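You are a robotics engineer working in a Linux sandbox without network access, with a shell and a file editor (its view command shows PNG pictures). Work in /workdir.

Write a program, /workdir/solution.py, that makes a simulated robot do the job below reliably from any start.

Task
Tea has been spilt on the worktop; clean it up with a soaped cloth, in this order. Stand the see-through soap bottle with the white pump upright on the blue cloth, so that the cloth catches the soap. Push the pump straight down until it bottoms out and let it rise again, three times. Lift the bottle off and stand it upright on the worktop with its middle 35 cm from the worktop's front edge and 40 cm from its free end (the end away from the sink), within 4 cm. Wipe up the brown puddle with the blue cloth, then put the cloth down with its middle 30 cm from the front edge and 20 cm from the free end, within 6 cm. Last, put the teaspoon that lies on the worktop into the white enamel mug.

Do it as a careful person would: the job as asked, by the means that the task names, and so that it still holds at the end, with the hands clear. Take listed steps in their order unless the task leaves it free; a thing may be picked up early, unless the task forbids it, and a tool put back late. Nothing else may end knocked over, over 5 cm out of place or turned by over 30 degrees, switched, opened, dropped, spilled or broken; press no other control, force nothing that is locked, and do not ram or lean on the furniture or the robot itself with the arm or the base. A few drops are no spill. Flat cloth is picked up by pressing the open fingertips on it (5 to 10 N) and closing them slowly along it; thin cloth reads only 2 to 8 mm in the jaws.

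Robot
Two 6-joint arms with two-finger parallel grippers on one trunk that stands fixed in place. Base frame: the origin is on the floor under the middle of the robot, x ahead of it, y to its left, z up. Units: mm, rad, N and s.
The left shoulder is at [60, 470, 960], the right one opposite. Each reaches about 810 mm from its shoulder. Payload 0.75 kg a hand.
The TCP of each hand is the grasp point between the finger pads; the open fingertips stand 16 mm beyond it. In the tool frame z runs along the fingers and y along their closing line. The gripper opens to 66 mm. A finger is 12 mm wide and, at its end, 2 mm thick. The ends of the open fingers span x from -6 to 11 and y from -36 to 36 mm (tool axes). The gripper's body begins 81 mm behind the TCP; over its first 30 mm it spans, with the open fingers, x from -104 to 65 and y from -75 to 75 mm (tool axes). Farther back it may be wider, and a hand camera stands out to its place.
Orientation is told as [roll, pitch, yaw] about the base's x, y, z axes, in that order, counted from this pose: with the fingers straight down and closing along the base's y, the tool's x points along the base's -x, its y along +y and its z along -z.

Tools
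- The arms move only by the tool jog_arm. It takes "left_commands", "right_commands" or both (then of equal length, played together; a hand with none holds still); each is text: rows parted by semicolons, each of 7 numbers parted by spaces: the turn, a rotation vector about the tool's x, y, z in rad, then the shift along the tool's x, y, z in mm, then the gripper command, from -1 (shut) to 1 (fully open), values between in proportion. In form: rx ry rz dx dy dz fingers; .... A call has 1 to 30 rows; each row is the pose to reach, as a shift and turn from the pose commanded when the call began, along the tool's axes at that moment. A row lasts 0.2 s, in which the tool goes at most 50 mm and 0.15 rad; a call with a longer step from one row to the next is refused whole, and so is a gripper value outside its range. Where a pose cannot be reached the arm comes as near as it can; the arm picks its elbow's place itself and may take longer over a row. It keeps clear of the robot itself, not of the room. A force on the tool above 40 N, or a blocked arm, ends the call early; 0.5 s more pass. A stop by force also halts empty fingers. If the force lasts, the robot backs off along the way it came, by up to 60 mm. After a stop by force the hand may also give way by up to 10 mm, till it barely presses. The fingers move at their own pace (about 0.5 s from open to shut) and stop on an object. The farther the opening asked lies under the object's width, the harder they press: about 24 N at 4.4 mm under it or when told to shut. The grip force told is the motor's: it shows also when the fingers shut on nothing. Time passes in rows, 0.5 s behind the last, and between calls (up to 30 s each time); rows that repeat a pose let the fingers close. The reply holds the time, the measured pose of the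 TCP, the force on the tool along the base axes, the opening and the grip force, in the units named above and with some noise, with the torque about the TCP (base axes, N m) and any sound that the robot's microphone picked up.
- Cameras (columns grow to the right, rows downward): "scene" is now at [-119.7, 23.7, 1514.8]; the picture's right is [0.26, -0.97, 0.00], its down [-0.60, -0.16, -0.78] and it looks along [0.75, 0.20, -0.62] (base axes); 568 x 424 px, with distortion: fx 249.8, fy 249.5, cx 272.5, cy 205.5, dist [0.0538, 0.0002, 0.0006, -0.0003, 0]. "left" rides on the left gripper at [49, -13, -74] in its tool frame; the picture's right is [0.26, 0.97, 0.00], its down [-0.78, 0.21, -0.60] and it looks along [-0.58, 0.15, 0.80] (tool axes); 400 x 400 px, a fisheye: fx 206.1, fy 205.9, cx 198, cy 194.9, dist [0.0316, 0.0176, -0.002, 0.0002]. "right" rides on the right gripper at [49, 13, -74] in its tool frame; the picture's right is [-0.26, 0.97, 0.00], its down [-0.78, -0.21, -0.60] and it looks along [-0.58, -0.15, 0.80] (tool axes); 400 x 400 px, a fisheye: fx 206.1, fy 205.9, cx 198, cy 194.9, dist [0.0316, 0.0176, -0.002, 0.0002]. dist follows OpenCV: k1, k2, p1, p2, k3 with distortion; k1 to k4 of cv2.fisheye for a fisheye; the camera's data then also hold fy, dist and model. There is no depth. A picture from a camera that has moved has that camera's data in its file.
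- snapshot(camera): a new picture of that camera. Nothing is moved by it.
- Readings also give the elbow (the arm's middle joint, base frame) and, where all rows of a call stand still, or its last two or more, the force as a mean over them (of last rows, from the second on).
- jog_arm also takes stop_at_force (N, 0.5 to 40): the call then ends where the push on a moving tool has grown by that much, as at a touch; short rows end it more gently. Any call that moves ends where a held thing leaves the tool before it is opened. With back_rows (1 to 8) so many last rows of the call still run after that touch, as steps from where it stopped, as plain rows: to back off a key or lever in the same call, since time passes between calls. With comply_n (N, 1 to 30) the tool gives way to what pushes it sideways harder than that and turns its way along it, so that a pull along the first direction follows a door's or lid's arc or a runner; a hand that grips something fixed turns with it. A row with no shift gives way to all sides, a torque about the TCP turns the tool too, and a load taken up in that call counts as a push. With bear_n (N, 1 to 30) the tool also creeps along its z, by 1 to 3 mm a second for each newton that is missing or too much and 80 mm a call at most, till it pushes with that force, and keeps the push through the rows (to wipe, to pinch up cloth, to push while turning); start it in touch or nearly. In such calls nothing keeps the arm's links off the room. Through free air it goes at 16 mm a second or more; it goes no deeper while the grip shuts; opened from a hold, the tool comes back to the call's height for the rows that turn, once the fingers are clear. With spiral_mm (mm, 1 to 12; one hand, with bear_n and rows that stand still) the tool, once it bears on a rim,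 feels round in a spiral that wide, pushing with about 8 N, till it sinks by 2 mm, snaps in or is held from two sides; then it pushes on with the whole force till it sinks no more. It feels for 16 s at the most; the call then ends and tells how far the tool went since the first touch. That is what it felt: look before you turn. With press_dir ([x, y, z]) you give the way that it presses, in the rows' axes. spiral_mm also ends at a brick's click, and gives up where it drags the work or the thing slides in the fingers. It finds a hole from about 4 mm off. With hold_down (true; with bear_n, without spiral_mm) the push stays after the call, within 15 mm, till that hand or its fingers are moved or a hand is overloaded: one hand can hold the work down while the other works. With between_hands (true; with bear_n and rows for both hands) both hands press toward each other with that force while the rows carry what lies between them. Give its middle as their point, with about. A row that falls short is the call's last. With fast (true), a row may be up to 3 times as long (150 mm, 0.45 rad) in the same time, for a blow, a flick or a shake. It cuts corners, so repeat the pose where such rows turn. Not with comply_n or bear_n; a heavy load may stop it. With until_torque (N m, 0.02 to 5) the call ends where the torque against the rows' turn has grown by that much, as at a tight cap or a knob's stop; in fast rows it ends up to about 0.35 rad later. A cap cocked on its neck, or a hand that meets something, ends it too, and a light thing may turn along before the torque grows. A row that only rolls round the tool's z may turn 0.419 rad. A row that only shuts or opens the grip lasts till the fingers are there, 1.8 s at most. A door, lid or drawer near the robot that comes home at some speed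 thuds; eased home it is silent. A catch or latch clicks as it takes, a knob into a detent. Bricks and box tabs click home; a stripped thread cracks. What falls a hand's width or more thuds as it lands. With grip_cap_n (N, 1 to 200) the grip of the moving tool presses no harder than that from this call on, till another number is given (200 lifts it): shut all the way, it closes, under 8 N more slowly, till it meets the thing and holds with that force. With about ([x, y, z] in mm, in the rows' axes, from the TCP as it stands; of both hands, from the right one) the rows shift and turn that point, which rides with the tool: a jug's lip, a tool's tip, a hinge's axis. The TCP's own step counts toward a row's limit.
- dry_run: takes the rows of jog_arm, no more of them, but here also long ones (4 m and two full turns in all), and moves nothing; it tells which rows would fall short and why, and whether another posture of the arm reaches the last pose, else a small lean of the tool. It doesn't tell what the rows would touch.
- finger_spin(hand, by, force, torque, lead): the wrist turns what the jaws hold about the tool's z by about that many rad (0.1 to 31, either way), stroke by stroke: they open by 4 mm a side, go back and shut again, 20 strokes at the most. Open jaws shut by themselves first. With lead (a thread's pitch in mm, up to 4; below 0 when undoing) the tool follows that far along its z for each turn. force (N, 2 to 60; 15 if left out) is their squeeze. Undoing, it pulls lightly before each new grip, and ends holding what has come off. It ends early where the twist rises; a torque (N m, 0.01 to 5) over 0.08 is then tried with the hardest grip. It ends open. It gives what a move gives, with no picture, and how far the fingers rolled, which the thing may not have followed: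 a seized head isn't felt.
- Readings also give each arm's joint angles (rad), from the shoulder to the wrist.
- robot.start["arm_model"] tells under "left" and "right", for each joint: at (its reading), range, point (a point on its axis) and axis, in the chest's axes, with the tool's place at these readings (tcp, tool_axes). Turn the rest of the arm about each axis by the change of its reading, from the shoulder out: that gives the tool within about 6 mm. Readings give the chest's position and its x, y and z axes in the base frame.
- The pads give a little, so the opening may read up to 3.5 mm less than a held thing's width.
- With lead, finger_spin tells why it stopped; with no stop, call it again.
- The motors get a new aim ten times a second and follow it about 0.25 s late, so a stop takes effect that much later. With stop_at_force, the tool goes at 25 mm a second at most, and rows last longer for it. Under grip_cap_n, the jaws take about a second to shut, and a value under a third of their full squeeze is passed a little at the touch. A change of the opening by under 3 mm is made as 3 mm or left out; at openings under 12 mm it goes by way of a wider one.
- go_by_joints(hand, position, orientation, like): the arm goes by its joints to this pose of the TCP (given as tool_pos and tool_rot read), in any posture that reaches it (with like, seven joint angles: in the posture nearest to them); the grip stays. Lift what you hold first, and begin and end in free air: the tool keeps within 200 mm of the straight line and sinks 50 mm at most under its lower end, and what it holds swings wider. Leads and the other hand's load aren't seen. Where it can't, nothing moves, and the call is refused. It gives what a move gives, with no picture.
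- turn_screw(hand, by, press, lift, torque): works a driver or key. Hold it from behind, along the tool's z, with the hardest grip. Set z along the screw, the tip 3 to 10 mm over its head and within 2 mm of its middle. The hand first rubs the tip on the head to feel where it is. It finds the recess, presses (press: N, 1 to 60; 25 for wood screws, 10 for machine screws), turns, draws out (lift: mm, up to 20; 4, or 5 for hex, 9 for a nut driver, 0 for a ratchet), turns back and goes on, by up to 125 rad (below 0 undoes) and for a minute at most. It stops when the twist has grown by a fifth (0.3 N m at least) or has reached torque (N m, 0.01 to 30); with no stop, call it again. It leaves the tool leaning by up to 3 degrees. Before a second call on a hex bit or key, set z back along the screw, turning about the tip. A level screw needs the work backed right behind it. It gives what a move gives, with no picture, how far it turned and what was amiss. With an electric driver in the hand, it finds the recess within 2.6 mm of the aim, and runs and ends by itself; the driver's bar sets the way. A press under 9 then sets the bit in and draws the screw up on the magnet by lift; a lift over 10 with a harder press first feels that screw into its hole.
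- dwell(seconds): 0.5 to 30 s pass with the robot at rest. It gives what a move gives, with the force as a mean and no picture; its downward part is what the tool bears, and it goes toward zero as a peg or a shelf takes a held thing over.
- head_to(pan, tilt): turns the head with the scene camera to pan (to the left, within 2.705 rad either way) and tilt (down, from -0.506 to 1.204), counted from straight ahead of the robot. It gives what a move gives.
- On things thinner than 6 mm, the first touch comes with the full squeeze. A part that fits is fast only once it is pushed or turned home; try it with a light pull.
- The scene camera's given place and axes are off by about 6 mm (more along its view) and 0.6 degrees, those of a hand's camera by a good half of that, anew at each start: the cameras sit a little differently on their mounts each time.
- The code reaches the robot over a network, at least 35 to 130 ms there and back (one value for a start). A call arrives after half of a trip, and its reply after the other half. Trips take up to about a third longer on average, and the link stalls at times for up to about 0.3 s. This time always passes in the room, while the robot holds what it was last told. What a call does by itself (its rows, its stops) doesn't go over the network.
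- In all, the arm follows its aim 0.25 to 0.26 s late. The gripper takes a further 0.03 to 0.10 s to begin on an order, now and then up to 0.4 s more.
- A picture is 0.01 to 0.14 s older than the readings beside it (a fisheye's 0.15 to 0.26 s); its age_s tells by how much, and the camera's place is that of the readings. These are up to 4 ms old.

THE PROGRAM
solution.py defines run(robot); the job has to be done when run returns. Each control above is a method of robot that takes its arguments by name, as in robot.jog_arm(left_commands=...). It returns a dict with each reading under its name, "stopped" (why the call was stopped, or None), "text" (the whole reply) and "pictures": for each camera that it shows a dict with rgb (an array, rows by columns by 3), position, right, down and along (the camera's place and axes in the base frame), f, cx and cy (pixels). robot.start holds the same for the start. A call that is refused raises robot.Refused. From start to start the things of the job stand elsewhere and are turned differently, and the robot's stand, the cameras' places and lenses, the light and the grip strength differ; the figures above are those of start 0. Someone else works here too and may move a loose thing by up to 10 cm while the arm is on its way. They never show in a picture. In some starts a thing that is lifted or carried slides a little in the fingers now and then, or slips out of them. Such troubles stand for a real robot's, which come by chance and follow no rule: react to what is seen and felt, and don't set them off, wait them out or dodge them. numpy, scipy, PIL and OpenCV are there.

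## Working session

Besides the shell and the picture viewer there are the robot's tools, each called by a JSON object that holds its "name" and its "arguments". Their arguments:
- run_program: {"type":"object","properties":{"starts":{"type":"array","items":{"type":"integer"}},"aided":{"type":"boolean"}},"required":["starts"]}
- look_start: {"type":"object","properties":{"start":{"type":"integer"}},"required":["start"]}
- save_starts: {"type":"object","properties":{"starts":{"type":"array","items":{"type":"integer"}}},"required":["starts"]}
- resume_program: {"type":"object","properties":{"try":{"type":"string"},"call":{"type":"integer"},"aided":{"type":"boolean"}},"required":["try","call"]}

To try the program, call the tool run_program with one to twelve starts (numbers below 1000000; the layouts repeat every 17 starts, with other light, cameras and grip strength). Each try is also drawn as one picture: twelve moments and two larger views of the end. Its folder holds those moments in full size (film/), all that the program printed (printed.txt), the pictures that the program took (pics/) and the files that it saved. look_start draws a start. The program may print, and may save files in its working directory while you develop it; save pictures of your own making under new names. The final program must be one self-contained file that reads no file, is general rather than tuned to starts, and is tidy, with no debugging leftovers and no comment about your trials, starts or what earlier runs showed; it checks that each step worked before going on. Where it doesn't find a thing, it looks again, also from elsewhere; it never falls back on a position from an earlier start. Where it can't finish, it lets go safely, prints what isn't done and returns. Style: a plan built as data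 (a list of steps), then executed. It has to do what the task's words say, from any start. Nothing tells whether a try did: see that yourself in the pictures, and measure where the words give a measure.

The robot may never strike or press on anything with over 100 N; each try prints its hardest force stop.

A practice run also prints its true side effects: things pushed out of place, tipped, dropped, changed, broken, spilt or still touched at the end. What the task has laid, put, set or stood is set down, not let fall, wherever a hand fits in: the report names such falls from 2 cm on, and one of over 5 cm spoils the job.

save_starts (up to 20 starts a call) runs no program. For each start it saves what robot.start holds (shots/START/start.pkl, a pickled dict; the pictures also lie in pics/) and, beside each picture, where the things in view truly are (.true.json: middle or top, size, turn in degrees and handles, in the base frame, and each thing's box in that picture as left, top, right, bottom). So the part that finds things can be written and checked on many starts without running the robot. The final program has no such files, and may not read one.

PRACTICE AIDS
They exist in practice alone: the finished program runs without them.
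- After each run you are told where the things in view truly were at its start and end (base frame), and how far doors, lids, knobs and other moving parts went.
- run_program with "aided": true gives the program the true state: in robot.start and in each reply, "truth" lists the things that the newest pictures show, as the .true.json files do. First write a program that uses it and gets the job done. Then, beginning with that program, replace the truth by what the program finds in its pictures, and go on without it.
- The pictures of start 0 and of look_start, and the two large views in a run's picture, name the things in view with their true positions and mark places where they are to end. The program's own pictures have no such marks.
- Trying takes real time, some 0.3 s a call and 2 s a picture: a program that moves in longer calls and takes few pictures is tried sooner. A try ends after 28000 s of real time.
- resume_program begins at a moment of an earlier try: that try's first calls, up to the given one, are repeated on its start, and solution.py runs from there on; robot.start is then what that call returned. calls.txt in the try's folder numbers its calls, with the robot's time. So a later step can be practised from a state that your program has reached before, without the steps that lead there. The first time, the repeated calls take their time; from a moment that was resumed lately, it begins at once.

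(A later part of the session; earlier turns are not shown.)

View /workdir/dev/z.png

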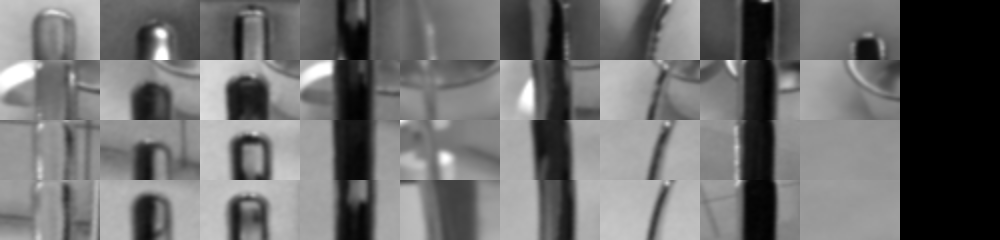

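```bash
cd /workdir && wc -l src/*.py && cat src/10_geometry.py src/40_arm.py
```

```text
  121 src/10_geometry.py
   95 src/20_outline.py
  198 src/30_scene.py
  176 src/40_arm.py
  500 src/50_job.py
 1090 total
"""Soap a cloth, wipe up spilt tea with it and put a teaspoon into a mug."""
import contextlib
import itertools
from collections import namedtuple

import cv2
import numpy as np
from scipy import ndimage
from scipy.spatial.transform import Rotation

UP = np.array([0.0, 0.0, 1.0])
FINGERS_DOWN = np.diag([-1.0, 1.0, -1.0])

# Sizes in mm.
WORKTOP_Z, WORKTOP_DEPTH, WORKTOP_LENGTH = 910.0, 600.0, 780.0
BOTTLE_RADIUS, COLLAR_Z, PUMP_TOP_Z, NOZZLE_REACH, PUMP_TRAVEL = 36.0, 160.0, 204.0, 65.0, 13.0
MUG_HEIGHT, MUG_RADIUS = 80.0, 41.5
SPOON_LENGTH = 140.0
OPEN = 66.0

# Places in the tool frame: the middle of the pads, the fingertips, and the hand's bulky parts.
PAD = np.array([3.0, 0.0, 0.0])
TIP = np.array([5.0, 0.0, 16.0])
BULK = np.array([[x, side * y, z] for side in (-1, 1) for x, y, z in (
    (0, 55, -45), (20, 75, -81), (-20, 75, -81), (65, 25, -72), (65, 25, -111), (-60, 25, -81), (-60, 0, -81),
    (-104, 25, -81), (-104, 0, -81), (-104, 25, -125), (40, 40, -190), (-40, 40, -190))], float)


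class Trouble(Exception):
    """An action did not go as planned."""


class Slipped(Trouble):
    """What was held has left the fingers."""


# ---------------------------------------------------------------- geometry

def unit(v):
    return np.asarray(v, float) / np.linalg.norm(v)


def turn(vector):
    """Rotation matrix of a rotation vector."""
    return cv2.Rodrigues(np.asarray(vector, float))[0]


def turn_between(a, b):
    """Rotation vector, in base axes, that takes orientation a to b."""
    return Rotation.from_matrix(b @ a.T).as_rotvec()


def toward(heading):
    return np.array([np.cos(heading), np.sin(heading), 0.0])


def heading_of(v):
    return np.arctan2(v[1], v[0])


def at_height(p, z):
    return np.array([p[0], p[1], z], float)


def apart(a, b):
    """Distance between two places, seen from above."""
    return float(np.hypot(a[0] - b[0], a[1] - b[1]))


def middle_of(polygon):
    moments = cv2.moments(polygon)
    return np.array([moments["m10"] / moments["m00"], moments["m01"] / moments["m00"], WORKTOP_Z])


def depth_in(polygon, place):
    """How far a place lies inside a polygon, seen from above."""
    return cv2.pointPolygonTest(polygon, (float(place[0]), float(place[1])), True)


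def hand_axes(heading, lean, roll=0.0):
    """Fingers leaning from straight down toward a heading, rolled about their own axis."""
    return turn(heading * UP) @ turn([0, -lean, 0]) @ FINGERS_DOWN @ turn(roll * UP)


class Picture:
    """A picture with its camera's lens and place."""

    def __init__(self, data, shift=0.0):
        self.rgb = np.ascontiguousarray(data["rgb"])
        self.eye = np.asarray(data["position"], float) + shift
        self.axes = np.array([data["right"], data["down"], data["along"]], float).T
        self.focal = np.array([data["f"], data.get("fy", data["f"])])
        self.centre = np.array([data["cx"], data["cy"]])
        self.dist = np.asarray(data.get("dist", np.zeros(5)), float)
        self.fisheye = data.get("model") == "fisheye"

    def pixels(self, points):
        x, y, z = np.moveaxis((np.asarray(points, float) - self.eye) @ self.axes, -1, 0)
        d = self.dist
        if self.fisheye:
            r = np.hypot(x, y) + 1e-9
            angle = np.minimum(np.arctan2(r, z), 1.6)
            s = angle * angle
            k = angle * (1 + s * (d[0] + s * (d[1] + s * (d[2] + s * d[3])))) / r
            u, v = x * k, y * k
        else:
            x, y = x / np.maximum(z, 1), y / np.maximum(z, 1)
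            s = x * x + y * y
            k = 1 + s * (d[0] + s * (d[1] + s * d[4]))
            u = x * k + 2 * d[2] * x * y + d[3] * (s + 2 * x * x)
            v = y * k + 2 * d[3] * x * y + d[2] * (s + 2 * y * y)
        return np.stack([u, v], -1) * self.focal + self.centre

    def sample(self, image, points, outside=0.0):
        """Values of an image of this camera at a two-dimensional array of points."""
        uv = self.pixels(points).astype(np.float32)
        return cv2.remap(image, uv[..., 0], uv[..., 1], cv2.INTER_LINEAR, borderValue=(outside,) * 4)

    def log_colour(self, blur):
        return np.log(cv2.GaussianBlur(self.rgb.astype(np.float32), (0, 0), blur) + 20)


# ---------------------------------------------------------------- the arms

class Arm:
    """One arm: its kinematics, its readings and moves that allow for its joints' friction."""

    JOINTS = [0, 1, 3, 4, 5, 6]
    SPARE = 25.0                                                # near full stretch, friction reads as a great force
    STIFFNESS = np.array([1000.0, 195, 300, 200, 200, 200])     # N m per rad

    def __init__(self, robot, hand):
        self.robot, self.hand = robot, hand
        model = robot.start["arm_model"][hand]
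        chest, chest_axes = np.array(robot.start["chest position"]), np.array(robot.start["chest axes"])
        self.zero, self.limits = (np.array(model[key])[self.JOINTS] for key in ("at", "range"))
        self.pivots = np.array(model["point"])[self.JOINTS] @ chest_axes + chest
        self.axles = np.array([unit(a) for a in np.array(model["axis"])[self.JOINTS] @ chest_axes])
        self.zero_pos = np.array(model["tcp"]) @ chest_axes + chest
        self.zero_rot = Rotation.from_matrix((np.array(model["tool_axes"]) @ chest_axes).T).as_matrix()
        self.shoulder, elbow, wrist = self.pivots[[1, 2, 4]]
        self.arm_length = np.linalg.norm(elbow - self.shoulder) + np.linalg.norm(wrist - elbow)
        self.hand_length = np.linalg.norm(self.zero_pos - wrist)
        self.read(robot.start)
        self.aim, self.grip = (self.pos, self.rot), self.width      # what was last commanded
        self.camera_error = None
        self.load = 0.0                                             # weight of what is held, in N

    def read(self, reply):
        self.pos = np.array(reply[f"{self.hand}_tool_pos"])
        self.rot = Rotation.from_euler("xyz", reply[f"{self.hand}_tool_rot"]).as_matrix() @ FINGERS_DOWN
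        self.joints = np.array(reply[f"{self.hand}_joint angles"])[self.JOINTS]
        self.wrench = np.r_[reply[f"{self.hand}_wrist_force"], reply[f"{self.hand}_wrist_torque"]]
        self.width = reply[f"{self.hand}_width"]
        self.stopped = reply["stopped"]

    def at(self, point):
        """Where a point of the tool frame is now."""
        return self.pos + self.rot @ point

    def forward(self, joints):
        """Position and axes of the tool, and the joints' pivots and axles."""
        rot, shift, pivots, axles = np.eye(3), np.zeros(3), [], []
        for pivot, axle, angle in zip(self.pivots, self.axles, joints - self.zero):
            pivots.append(rot @ pivot + shift)
            axles.append(rot @ axle)
            step = turn(axle * angle)
            shift, rot = shift + rot @ (pivot - step @ pivot), rot @ step
        return rot @ self.zero_pos + shift, rot @ self.zero_rot, np.array(pivots), np.array(axles)

    def inverse(self, pos, rot, joints):
        """Joint angles near the given ones for a pose, and by how many mm they miss it."""
        for _ in range(40):
            now, axes, pivots, axles = self.forward(joints)
            error = np.r_[pos - now, 200 * turn_between(axes, rot)]
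            if np.linalg.norm(error) < 0.05:
                break
            jacobian = np.vstack([np.cross(axles, now - pivots).T, 200 * axles.T])
            step = np.linalg.solve(jacobian.T @ jacobian + 25 * np.eye(6), jacobian.T @ error)
            joints = np.clip(joints + step * min(1, 0.3 / np.abs(step).max()), *self.limits.T)
        return joints, np.linalg.norm(error)

    def posture(self, pos, rot):
        """Joint angles that reach a pose with the wrist bent the same way as at rest."""
        waist = self.zero[0] + (self.bearing(pos) - self.bearing(self.zero_pos)) * self.axles[0, 2]
        upper = self.inverse(pos, rot, np.array([waist, 0.2, 1.5, 0, 0.8, 0]))[0][:3]
        for forearm, roll in itertools.product((0, 1.5, -1.5), (0, 2, -2)):
            joints, miss = self.inverse(pos, rot, np.r_[upper, forearm, 0.8, roll])
            if miss < 1 and joints[4] > 0:
                return joints
        raise Trouble(f"the {self.hand} arm cannot reach there")

    def bearing(self, place):
        return heading_of(np.asarray(place) - self.shoulder)

    def spare_reach(self, pos, rot):
        return self.arm_length - np.linalg.norm(pos - self.hand_length * rot[:, 2] - self.shoulder)

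    def within_reach(self, pos, rot):
        """The place, drawn toward the shoulder on its level as far as the arm needs to reach it."""
        wrist = pos - self.hand_length * rot[:, 2] - self.shoulder
        most = np.sqrt(max((self.arm_length - self.SPARE) ** 2 - wrist[2] ** 2, 0))
        return pos - max(np.hypot(*wrist[:2]) - most, 0) * toward(heading_of(wrist))

    def leaning(self, place, least=0.1):
        """Axes of the hand, leaning outward no more than is needed to bring the fingertips to a place."""
        for lean in np.arange(least, 0.95, 0.02):
            rot = hand_axes(self.bearing(place), lean)
            if self.spare_reach(place - rot @ TIP, rot) > self.SPARE:
                break
        return rot

    def lags(self, joints):
        """How far each joint rests from its command after turning forward, and after turning back."""
        pos, _, pivots, axles = self.forward(joints)
        sag = np.cross(axles, pos - pivots) @ (-self.load * UP) / 1000 / self.STIFFNESS
        return (sag + np.array([-4, 1, -2, -6, -4, -5]) / 1000,
                sag + np.array([4, 0.068 * apart(pos, self.shoulder), 15, 4, 7, 5]) / 1000)

    def send(self, poses, grip=None, **options):
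        """Command the poses as they are, with the jaws opened to grip mm (one value, or one for each pose)."""
        rows, last = [], self.aim
        for (pos, rot), self.grip in zip(poses, np.broadcast_to(self.grip if grip is None else grip, len(poses))):
            spin = turn_between(last[1], rot)
            count = int(max(np.linalg.norm(pos - last[0]) / 45, np.linalg.norm(spin) / 0.14)) + 1
            rows += [(last[0] + (pos - last[0]) * k / count, turn(spin * k / count) @ last[1], self.grip)
                     for k in range(1, count + 1)]
            last = pos, rot
        for first in range(0, len(rows), 30):
            (pos, rot), batch = self.aim, rows[first:first + 30]
            numbers = [(*turn_between(rot, r) @ rot, *(p - pos) @ rot, np.clip(2 * g / OPEN - 1, -1, 1))
                       for p, r, g in batch]
            text = "; ".join(" ".join(f"{v:.4f}" for v in row) for row in numbers)
            self.read(self.robot.jog_arm(**{f"{self.hand}_commands": text}, **options))
            self.aim = batch[-1][:2]
            if self.stopped:
                self.aim = self.pos, self.rot
                raise (Slipped if "left the tool" in self.stopped else Trouble)(self.stopped)

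    def follow(self, poses, grip=None):
        """Go through poses in free air, commanding each joint as far beyond as friction will hold it back."""
        joints = self.inverse(self.pos, self.rot, self.joints)[0]
        lag = joints - self.inverse(*self.aim, joints)[0]
        commands = []
        for pos, rot in poses:
            ahead = self.inverse(pos, rot, joints)[0]
            change, joints = ahead - joints, ahead
            lag += np.clip(np.where(change > 0, *self.lags(joints)) - lag, -10 * abs(change), 10 * abs(change))
            commands.append(self.forward(joints - lag)[:2])
        self.send(commands + commands[-1:] * 2, grip)
        if np.linalg.norm(self.pos - poses[-1][0]) > 25:
            raise Trouble(f"the {self.hand} arm did not get where it was sent")
        self.aim = self.forward(self.inverse(self.pos, self.rot, joints)[0] - lag)[:2]

    def move(self, pos, rot=None, pace=25, grip=None):
        """Go along a straight line, pace mm a row."""
        spin = turn_between(self.rot, self.rot if rot is None else rot)
        count = int(max(np.linalg.norm(pos - self.pos), 250 * np.linalg.norm(spin)) / pace) + 1
        self.follow([(self.pos + (pos - self.pos) * k / count, turn(spin * k / count) @ self.rot)
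                     for k in range(1, count + 1)], grip)
        print('     miss', self.pos - pos)  #D

    def travel(self, joints, grip=None, pace=0.11):
        """Turn all joints evenly to a posture, pace rad a row at most."""
        count = int(np.abs((joints - self.joints) * [1.5, 1.5, 1.5, 1, 1, 1]).max() / pace) + 1
        self.follow([self.forward(between)[:2] for between in np.linspace(self.joints, joints, count + 1)[1:]], grip)
        print('     miss', self.pos - self.forward(joints)[0])  #D

    def jaws(self, grip):
        self.send([self.aim] * 3, grip)

    def lower(self, most):
        """Sink in small steps till the hand, or what it holds, rests on something. Tells whether it does."""
        floor, slack = self.pos[2] - most, 2       # friction may swallow the first steps
        while self.pos[2] > floor:
            before = self.pos[2]
            self.send([(self.aim[0] - 3 * UP, self.aim[1])] * 2)
            slack = 0 if before - self.pos[2] > 1 else slack - 1
            if slack < 0:
                return True
        return False

    def bear(self, force, shifts, grip=None):
        """Press straight down with a force, while going through level shifts from where the hand is."""
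        pos, rot = self.aim
        self.send([(pos + shift, rot) for shift in shifts], grip, bear_n=force, press_dir=(-UP @ rot).tolist())
        self.aim = at_height(self.aim[0], self.pos[2] - force), rot

    def look(self):
        """A picture of the hand's camera, its place corrected by where it sees the fingertips."""
        data = self.robot.snapshot(camera=self.hand)["pictures"][self.hand]
        if self.camera_error is None:
            fingers = [tuple(part @ self.rot.T for part in piece[:3]) + piece[3:] for piece in finger_outline(self.width)]
            pose, fit = fit_outline(Picture(data), lambda eye: fingers, np.r_[self.pos, 0, 0, 0], [4, 4, 4, 0, 0, 0])
            self.camera_error = (pose[:3] - self.pos) @ self.rot
            print('camera', self.camera_error, round(fit, 2))  #D
        return Picture(data, -self.rot @ self.camera_error)
```

```bash
cd /workdir && cat src/50_job.py
```

```text
# ---------------------------------------------------------------- the job

class Job:
    """The arms, and what is known so far."""

    GAZES = [(0.15, 0.8), (0.35, 0.72), (-0.1, 0.88)]       # pan and tilt of the head
    LOOKOUTS = [(200, 620), (250, 250), (380, 520)]         # where a hand looks, from the front edge and the free end

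    def __init__(self, robot):
        self.robot = robot
        self.left, self.right = Arm(robot, "left"), Arm(robot, "right")
        self.gaze = self.worktop = self.puddle = self.tea = None
        self.holding = None                 # the arm that holds the cloth or the spoon
        self.scene_error = np.zeros(3)      # from where the scene camera sees a place to where the left hand finds it
        self.pushes, self.spoon_in_mug = 0, False

    def scene(self, gaze=GAZES[0]):
        if gaze != self.gaze:
            self.robot.head_to(pan=gaze[0], tilt=gaze[1])
            self.gaze = gaze
        return Picture(self.robot.snapshot(camera="scene")["pictures"]["scene"])

    def pictures(self):
        """Pictures of the worktop: from the head, and then from a hand held high over it."""
        yield from map(self.scene, self.GAZES)
        for lookout in self.LOOKOUTS if self.worktop and not self.holding else ():
            place = self.worktop.place(*lookout)
            arm = min((self.left, self.right), key=lambda one: apart(one.shoulder, place))
            rot = hand_axes(arm.bearing(place), 0.5)
            arm.travel(arm.posture(arm.within_reach(place - 320 * rot[:, 2], rot), rot), OPEN)
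            picture = arm.look()
            arm.travel(arm.zero)
            yield picture

    def find(self, finder):
        """Look for a thing from one place after another."""
        for picture in self.pictures():
            try:
                return finder(picture, self.worktop)
            except Trouble as trouble:
                print('not found', trouble)  #D
                reason = trouble
        raise reason

    def withdraw(self):
        """Set down what is held, and bring both hands back to their rest."""
        arm = self.holding
        if arm and arm.width > 1.2:
            with contextlib.suppress(Trouble):
                arm.move(arm.pos - 5 * UP)
                arm.lower(140)
        self.holding = None
        for arm in (self.left, self.right):
            if arm.width < OPEN - 3:
                arm.jaws(OPEN)
            if np.linalg.norm(arm.pos - arm.zero_pos) > 25:
                clear = arm.pos - 90 * arm.rot[:, 2]
                arm.move(arm.within_reach(at_height(clear, max(clear[2], WORKTOP_Z + 130)), arm.rot))
                arm.travel(arm.zero)


def is_surveyed(job):
    return job.puddle is not None


def survey(job):
    job.worktop = job.find(lambda picture, _: Worktop(picture))
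    job.puddle = job.tea = job.find(find_puddle)
    print('corner', job.worktop.corner, 'tea', job.tea.mean(0), len(job.tea))  #D


# ---------------------------------------------------------------- the bottle

def see_bottle(picture, doubt, *guesses):
    """The bottle's pose in a picture, if it is within about doubt mm of one of the guessed poses."""
    spread = [doubt, doubt, 7, 0.05, 0.05, 0.12]
    collar, fit = max((fit_outline(picture, bottle_outline, guess, spread) for guess in guesses), key=lambda f: f[1])
    print('bottle fit', collar[:3], np.degrees(collar[3:]).round(), round(fit, 2))  #D
    if fit < 0.22 or apart(collar, guesses[0]) > 15 + 2 * doubt:
        raise Trouble("the bottle is not where it was expected")
    return collar


class HeldBottle:
    """The bottle in the fingers, where it may slide down and swing to a side."""

    def __init__(self, arm, collar):
        self.arm, self.standing = arm, collar
        self.note(collar)

    def note(self, collar):
        self.grip, self.axes = (collar[:3] - self.arm.pos) @ self.arm.rot, self.arm.rot.T @ pose_axes(collar)

    def pose(self):
        axes = self.arm.rot @ self.axes
        return np.r_[self.arm.at(self.grip), np.cross(UP, axes[:, 2])[:2], heading_of(axes[:, 0])]

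    def height(self):
        return self.pose()[2] - self.standing[2]

    def righting(self):
        """The turn that brings the bottle upright again, if it hangs plainly askew."""
        spin = np.r_[self.standing[3:5] - self.pose()[3:5], 0]
        return spin * (np.linalg.norm(spin) > 0.08)

    def look(self):
        slides = [(0, 0), (18, 0), (32, 0), (25, 0.2), (25, -0.2)]
        guesses = [self.pose() + np.r_[-drop * UP, swing * self.arm.rot[:2, 2], 0] for drop, swing in slides]
        self.note(see_bottle(self.arm.look(), 4, *guesses))
        print('   grip', self.grip - PAD, 'clear', round(self.height()), 'w', self.arm.width)  #D

    def move(self, place, height, swing=0.0):
        rot = turn(swing * UP) @ turn(self.righting()) @ self.arm.rot
        self.arm.move(at_height(place, self.standing[2] + height) - rot @ self.grip, rot, pace=12)
        if self.arm.width < 4:
            raise Slipped("the bottle slipped out")
        self.look()

    def set_down(self):
        """Stand the bottle where it is, and bring the open fingers to its collar, where they cannot hook the nozzle."""
        arm = self.arm
        if arm.width >= 4:
            with contextlib.suppress(Trouble):
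                arm.move(arm.pos - 3 * UP)
                arm.lower(self.height() + 15)
        arm.load = 0.0
        arm.jaws(48)
        self.look()
        collar = self.pose()
        for _ in range(3):
            if np.linalg.norm(collar[:3] - arm.at(PAD)) < 8:
                break
            arm.move(collar[:3] - arm.rot @ PAD, pace=8)
            collar = see_bottle(arm.look(), 6, collar)


def take_bottle(job):
    """Grip the collar from the side, out of the nozzle's way."""
    arm = job.left
    seen = collar = job.find(find_bottle)

    def axes(aside):
        return hand_axes(arm.bearing(seen[:3]) + aside, np.radians(78), np.pi)

    def merit(aside):
        nozzle_ahead = np.cos(arm.bearing(seen[:3]) + aside - seen[5])
        return min(arm.spare_reach(seen[:3], axes(aside)), 35) + 60 * min(nozzle_ahead, -0.2) - 10 * abs(aside)

    level = axes(max(np.radians([-25, -35, -45, -60, 25, 35, 45, 60]), key=merit))
    arm.travel(arm.posture(seen[:3] - level @ (PAD + 160 * UP), level), OPEN)
    for back, doubt in ((85, 18), (35, 8), (0, 6), (0, 4), (0, 4), (0, 4)):
        collar = see_bottle(arm.look(), doubt, collar)
        print('   in hand', (collar[:3] - arm.at(PAD)) @ arm.rot)  #D
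        if np.all(abs((collar[:3] - arm.at(PAD)) @ arm.rot - [1, 0, 0]) < [4.5, 4, 6]):
            break
        rot = turn(np.r_[collar[3:5], 0]) @ level
        arm.move(collar[:3] - rot @ (PAD + back * UP), rot, pace=20 if back else 12)
    else:
        raise Trouble("the fingers did not get round the collar")
    job.scene_error = (collar[:3] - seen[:3]) * [1, 1, 0]
    print('scene error', job.scene_error)  #D
    arm.jaws(0)
    if not 22 < arm.width < 35:
        raise Trouble("the fingers did not close on the collar")
    arm.load = 5.0
    return HeldBottle(arm, collar)


def swing_to(arm, target):
    """The turn of the level hand that leaves its wrist comfortably bent at the target."""
    heading = heading_of(arm.rot[:, 2])
    return arm.bearing(target) + np.copysign(np.radians(25), heading - arm.bearing(arm.pos)) - heading


def carry_bottle(job, bottle, target):
    """Carry the bottle low over the worktop in short stages, watching how it hangs, and stand it at the target."""
    start = at_height(bottle.standing, WORKTOP_Z)
    stages = int(apart(start, target) / 90) + 1
    swing = swing_to(bottle.arm, target) / stages
    try:
        for stage, place in enumerate(np.linspace(start, target, stages + 1)):
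            bottle.move(place, 35, swing if stage else 0.0)
            if bottle.height() < 22 or bottle.righting().any():
                bottle.move(place, 35)
        bottle.move(target, 16)
    finally:
        bottle.set_down()
    job.withdraw()


def is_bottle_on_cloth(job):
    cloth, collar = job.find(find_cloth), job.find(find_bottle)
    outlet = collar[:3] + NOZZLE_REACH * toward(collar[5])
    print('on cloth', round(depth_in(cloth, collar)), round(depth_in(cloth, outlet)), 'nozzle', round(np.degrees(collar[5])))  #D
    return min(depth_in(cloth, collar), depth_in(cloth, outlet)) > BOTTLE_RADIUS + 8


def stand_bottle_on_cloth(job):
    """Stand the bottle so that its nozzle points at the cloth's middle."""
    middle = middle_of(job.find(find_cloth))
    bottle = take_bottle(job)
    nozzle = bottle.standing[5] + swing_to(job.left, middle)
    carry_bottle(job, bottle, middle + job.scene_error - 35 * toward(nozzle))


def is_pump_pushed(job, times):
    return job.pushes >= times


def press_to_stop(arm):
    """Press down till more force sinks the fingertips no farther. Returns the height that they came to."""
    lowest = np.inf
    with contextlib.suppress(Trouble):      # a stop by force is the bottom, too
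        for force, rows in ((15, 12), (18, 6), (21, 6)):
            arm.bear(force, np.zeros((rows, 3)))
            before, lowest = lowest, arm.at(TIP)[2]
            if before - lowest < 1.2:
                break
    return min(lowest, arm.at(TIP)[2])


def push_pump(job, times):
    """Push the pump's head down with the shut fingertips and let it rise, looking at it before each push."""
    if not is_bottle_on_cloth(job):
        return stand_bottle_on_cloth(job)
    arm, collar = job.left, job.find(find_bottle)

    def head(above):
        return placed(collar, (PUMP_TOP_Z - COLLAR_Z) * UP[None])[0] + above * UP

    rot = arm.leaning(head(45))
    arm.travel(arm.posture(head(55) - rot @ TIP, rot), OPEN)
    collar = see_bottle(arm.look(), 14, collar)
    arm.move(head(30) - rot @ TIP, rot)
    while not is_pump_pushed(job, times):
        collar = see_bottle(arm.look(), 5, collar)
        arm.jaws(0)
        arm.move(head(10) - rot @ TIP, rot, pace=8)
        sunk = head(0)[2] - press_to_stop(arm)
        print('PUSH sunk', round(sunk, 1), 'off', (arm.at(TIP) - head(0))[:2], 'lean', round(np.degrees(np.arccos(-rot[2, 2]))))  #D
        if not 0 < sunk < 2 * PUMP_TRAVEL:
            raise Trouble("the fingertips missed the pump")
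        job.pushes += 1
        arm.move(at_height(arm.pos, (head(30) - rot @ TIP)[2]), rot, pace=8)
        arm.jaws(OPEN)
    job.withdraw()


def is_bottle_at(job, spot):
    collar = job.find(find_bottle)
    print('BOTTLE off', (collar[:3] - job.worktop.place(spot.from_front, spot.from_end))[:2])  #D
    return apart(collar, job.worktop.place(spot.from_front, spot.from_end)) < spot.within


def stand_bottle_at(job, spot):
    bottle = take_bottle(job)
    carry_bottle(job, bottle, job.worktop.place(spot.from_front, spot.from_end) + job.scene_error)


# ---------------------------------------------------------------- the cloth

def pinch_cloth(job, farthest):
    """Pinch up the cloth's middle, with the hand leaning so that it reaches the farthest place too."""
    arm, cloth = job.left, job.find(find_cloth)
    middle = middle_of(cloth)
    place = middle + job.scene_error
    rot = arm.leaning(max(place, farthest, key=lambda p: apart(p, arm.shoulder)) + 40 * UP, least=0.5)
    arm.travel(arm.posture(arm.within_reach(place + 90 * UP - rot @ TIP, rot), rot), OPEN)
    below = TopView(arm.look(), WORKTOP_Z + 5, place, half=max(0.5 * depth_in(cloth, middle), 10))
    blue = is_blue(below.rgb)
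    print('blue', blue.mean(), (~blue & (below.grey > 45)).mean(), depth_in(cloth, middle))  #D
    if blue.sum() <= 3 * np.sum(~blue & (below.grey > 45)):
        raise Trouble("the cloth is not where it was expected")
    arm.move(place + 18 * UP - rot @ TIP, rot, pace=15)
    arm.bear(7, np.zeros((12, 3)))
    with contextlib.suppress(Slipped):      # folds come and go between the closing fingers
        arm.bear(7, np.zeros((14, 3)), grip=np.linspace(OPEN, 0, 14))
    arm.bear(7, np.zeros((4, 3)), grip=0)
    if arm.width < 1.2:
        raise Trouble("the fingers caught no cloth")
    job.holding = arm


def drag_cloth(job, place):
    arm = job.left
    if arm.at(TIP)[2] < WORKTOP_Z + 20:
        arm.move(arm.pos + 20 * UP, pace=10)
    arm.move(at_height(place, WORKTOP_Z + 32) - arm.rot @ TIP, pace=18)
    if arm.width < 1.2:
        raise Slipped("the cloth slipped out")


def is_tea_gone(job):
    """Whether the place of the puddle is in plain view and clean."""
    picture, middle = job.scene(), job.puddle.mean(0)
    tea = find_tea(picture, job.worktop, 30)
    tea = tea[np.linalg.norm(tea - middle, axis=1) < 110]
    job.tea = tea if len(tea) else job.puddle
    view = TopView(picture, WORKTOP_Z, middle, half=160)
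    there = np.linalg.norm(view.points - middle, axis=-1) < np.linalg.norm(job.puddle - middle, axis=1).max()
    print('TEA left', len(tea), 'hidden', view.odd(job.worktop)[there].mean())  #D
    return len(tea) == 0 and view.odd(job.worktop)[there].mean() < 0.1


def wipe_puddle(job):
    """Rub to and fro over the tea in three lanes, and draw the cloth aside."""
    arm, worktop = job.left, job.worktop
    middle = job.tea.mean(0) + job.scene_error
    radius = max(np.linalg.norm(job.tea - job.tea.mean(0), axis=1).max(), 30)
    if not job.holding:
        pinch_cloth(job, middle + radius * toward(arm.bearing(middle)))
    lanes = [[middle + radius * (depth * worktop.back + lane * worktop.along) for depth in (-1.3, 1.1)]
             for lane in (0, -0.65, 0.65)]
    drag_cloth(job, lanes[0][0])
    arm.move(arm.pos - 15 * UP, pace=8)
    arm.bear(7, np.zeros((6, 3)))
    for near, far in lanes:
        here = at_height(arm.at(TIP), WORKTOP_Z)
        arm.bear(7, np.vstack([np.linspace(*leg)[1:] for leg in ((here, near, 4), (near, far, 10), (far, near, 10))]) - here)
    drag_cloth(job, job.puddle.mean(0) - 230 * worktop.back - 50 * worktop.along)


def is_cloth_at(job, spot):
    if job.holding:
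        return False
    middle = middle_of(job.find(find_cloth))
    print('CLOTH off', (middle - job.worktop.place(spot.from_front, spot.from_end))[:2])  #D
    return apart(middle, job.worktop.place(spot.from_front, spot.from_end)) < spot.within


def lay_cloth_at(job, spot):
    """Draw the cloth to the spot, and as much beyond as its middle trails the fingers."""
    arm, goal = job.left, job.worktop.place(spot.from_front, spot.from_end) + job.scene_error
    if not job.holding:
        pinch_cloth(job, goal + 40 * toward(arm.bearing(goal)))
    way = goal - at_height(arm.at(TIP), WORKTOP_Z)
    drag_cloth(job, goal + unit(way) * min(0.4 * np.linalg.norm(way), 55))
    arm.move(arm.pos - 15 * UP, pace=8)
    job.holding = None
    job.withdraw()


# ---------------------------------------------------------------- the spoon

def clearance(pos, rot, posts):
    """How far the hand's bulk keeps from the worktop and from upright cylinders (middle, radius, height)."""
    points = pos + BULK @ rot.T
    heights = points[:, 2] - WORKTOP_Z
    return min(heights.min(), *(np.maximum(np.hypot(*(points - middle)[:, :2].T) - radius, heights - height).min()
                                for middle, radius, height in posts))


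def posts_of(rim, collar):
    """Cylinders round the mug, its handle wherever that points, the bottle and its nozzle."""
    return [(rim, MUG_RADIUS + 3, MUG_HEIGHT), (rim, MUG_RADIUS + 35, MUG_HEIGHT - 8),
            (collar[:3], BOTTLE_RADIUS, PUMP_TOP_Z), (collar[:3] + 45 * toward(collar[5]), 25, PUMP_TOP_Z)]


def take_spoon(job, posts):
    """Pinch the handle from above and lift it. Returns the bowl's tip and the way to it, in the tool frame."""
    arm = job.right
    middle, heading = job.find(find_spoon)

    def pose(leans, height):
        outward = arm.bearing(middle - 32 * toward(heading))
        twist = np.clip((heading - outward + np.pi) % (2 * np.pi) - np.pi, -2.95, 2.95)
        rot = turn(leans[1] * toward(heading)) @ hand_axes(outward + twist, leans[0])
        return at_height(middle - 32 * toward(heading), WORKTOP_Z + height) - rot @ TIP, rot

    def merit(leans):
        return (2 * min(arm.spare_reach(*pose(leans, 15)), Arm.SPARE) + 3 * min(clearance(*pose(leans, 0), posts), 25)
                - 20 * abs(leans[0] - 0.3) - 40 * abs(leans[1]))

    leans = max(itertools.product(np.arange(-0.4, 0.5, 0.05), np.arange(-0.4, 0.41, 0.05)), key=merit)
    print('leans', np.array(leans), round(merit(leans)))  #D
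    hover, rot = pose(leans, 105)
    arm.travel(arm.posture(arm.within_reach(hover, rot), rot), OPEN)
    for doubt, height, grip in ((45, 35, OPEN), (20, 12, 32)):
        expected = middle
        middle, heading = find_spoon(arm.look(), job.worktop, near=middle)
        if apart(middle, expected) > doubt:
            raise Trouble("the spoon is not where it was expected")
        arm.move(*pose(leans, height), pace=12, grip=grip)
    if not arm.lower(28):
        raise Trouble("the fingers did not find the worktop")
    arm.send([(arm.aim[0] + 4 * UP, arm.aim[1])] * 9, np.linspace(32, -10, 9).clip(0))
    arm.look()  #D
    if not 1.2 < arm.width < 16:
        raise Trouble("the fingers did not close on the spoon's handle")
    job.holding = arm
    way = unit(toward(heading) @ arm.rot * [1, 0, 1])
    tip = TIP + (7 * UP @ arm.rot) * [1, 0, 1] + way * (SPOON_LENGTH / 2 + (middle - arm.at(TIP)) @ toward(heading))
    arm.move(arm.within_reach(arm.pos + 110 * UP, arm.rot), pace=15)
    return tip, way


def is_spoon_in_mug(job):
    return job.spoon_in_mug


def put_spoon_in_mug(job):
    """Look at the mug over the fingers, stand the spoon's bowl on its bottom, let go and look again."""
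    arm = job.right
    rim, collar = job.find(find_mug), job.find(find_bottle)
    tip, way = take_spoon(job, posts_of(rim, collar))

    def poses(heading, lean):
        """The hand's poses: looking at the mug, with the bowl over it, and with the bowl on its bottom."""
        look, rot = hand_axes(heading, 0.7, np.pi), hand_axes(heading, lean, np.pi)
        bottom = rim - (MUG_HEIGHT - 9) * UP + 35 * (rot @ way) * [1, 1, 0]
        return (rim - look @ [40, 0, 180], look), (rim + 30 * UP - rot @ tip, rot), (bottom - rot @ tip, rot)

    def merit(choice):
        look, over, down = poses(*choice)
        return (3 * min(Arm.SPARE, *(arm.spare_reach(*pose) for pose in (look, over)))
                + 3 * min(25, *(clearance(*pose, posts_of(rim, collar)) for pose in (look, over, down)))
                + 20 * job.worktop.holds(look[0] + look[1] @ tip, 50)
                - 60 * abs(np.arccos(-(down[1] @ way)[2]) - 0.3) - 10 * abs(choice[0] - arm.bearing(rim)))

    def best_choice():
        headings = arm.bearing(rim) + np.radians([-40, -30, -20, 20, 30, 40])
        return max(itertools.product(headings, np.arange(0.7, 1.5, 0.05)), key=merit)

    lifted = arm.joints
    arm.travel(arm.posture(*poses(*best_choice())[0]), pace=0.09)
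    try:
        rim = find_mug(arm.look(), job.worktop, near=rim)
    except Trouble:
        arm.travel(lifted, pace=0.09)
        raise
    look, over, down = poses(*best_choice())
    print('choice', np.degrees(best_choice()), round(merit(best_choice())), 'tip', tip, 'w', arm.width)  #D
    if arm.width < 1.2:
        raise Slipped("the spoon slipped out")
    arm.move(*over, pace=15)
    arm.look(); job.scene()  #D
    arm.move(down[0] + 6 * UP, down[1], pace=10)
    arm.lower(9)
    arm.look()  #D
    job.holding = None
    arm.jaws(30)
    arm.move(arm.pos - 55 * arm.rot[:, 2] + 25 * UP, grip=OPEN)
    arm.move(*look)
    arm.look()
    job.spoon_in_mug = True
    job.withdraw()


# ---------------------------------------------------------------- the plan

Spot = namedtuple("Spot", "from_front from_end within")
Step = namedtuple("Step", "name is_done action arguments", defaults=[()])

PLAN = [
    Step("look over the worktop", is_surveyed, survey),
    Step("stand the bottle on the cloth", is_bottle_on_cloth, stand_bottle_on_cloth),
    Step("push the pump three times", is_pump_pushed, push_pump, [3]),
    Step("stand the bottle at its place", is_bottle_at, stand_bottle_at, [Spot(350, 400, 20)]),
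    Step("wipe up the puddle", is_tea_gone, wipe_puddle),
    Step("put the cloth down at its place", is_cloth_at, lay_cloth_at, [Spot(300, 200, 33)]),
    Step("put the spoon into the mug", is_spoon_in_mug, put_spoon_in_mug),
    Step("see that the bottle is still at its place", is_bottle_at, stand_bottle_at, [Spot(350, 400, 30)]),
    Step("see that the cloth is still at its place", is_cloth_at, lay_cloth_at, [Spot(300, 200, 48)]),
]
TRIES = 5


def carry_out(job, step):
    """Act till the step's check holds. Tells whether it does."""
    for tries_left in range(TRIES, -1, -1):
        try:
            if step.is_done(job, *step.arguments):
                return True
            if tries_left:
                step.action(job, *step.arguments)
        except (Trouble, job.robot.Refused) as trouble:
            print(f"Could not {step.name}: {trouble}")
            if isinstance(trouble, Slipped):
                job.holding = None
            recover(job)
    return False


def recover(job):
    for _ in range(3):
        with contextlib.suppress(Trouble, job.robot.Refused):
            return job.withdraw()


def run(robot):
    job = Job(robot)
    for index, step in enumerate(PLAN):
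        print('=====', step.name)  #D
        if not carry_out(job, step):
            recover(job)
            print("Not done: " + "; ".join(left.name for left in PLAN[index:]))
            return
    print("All done.")
```

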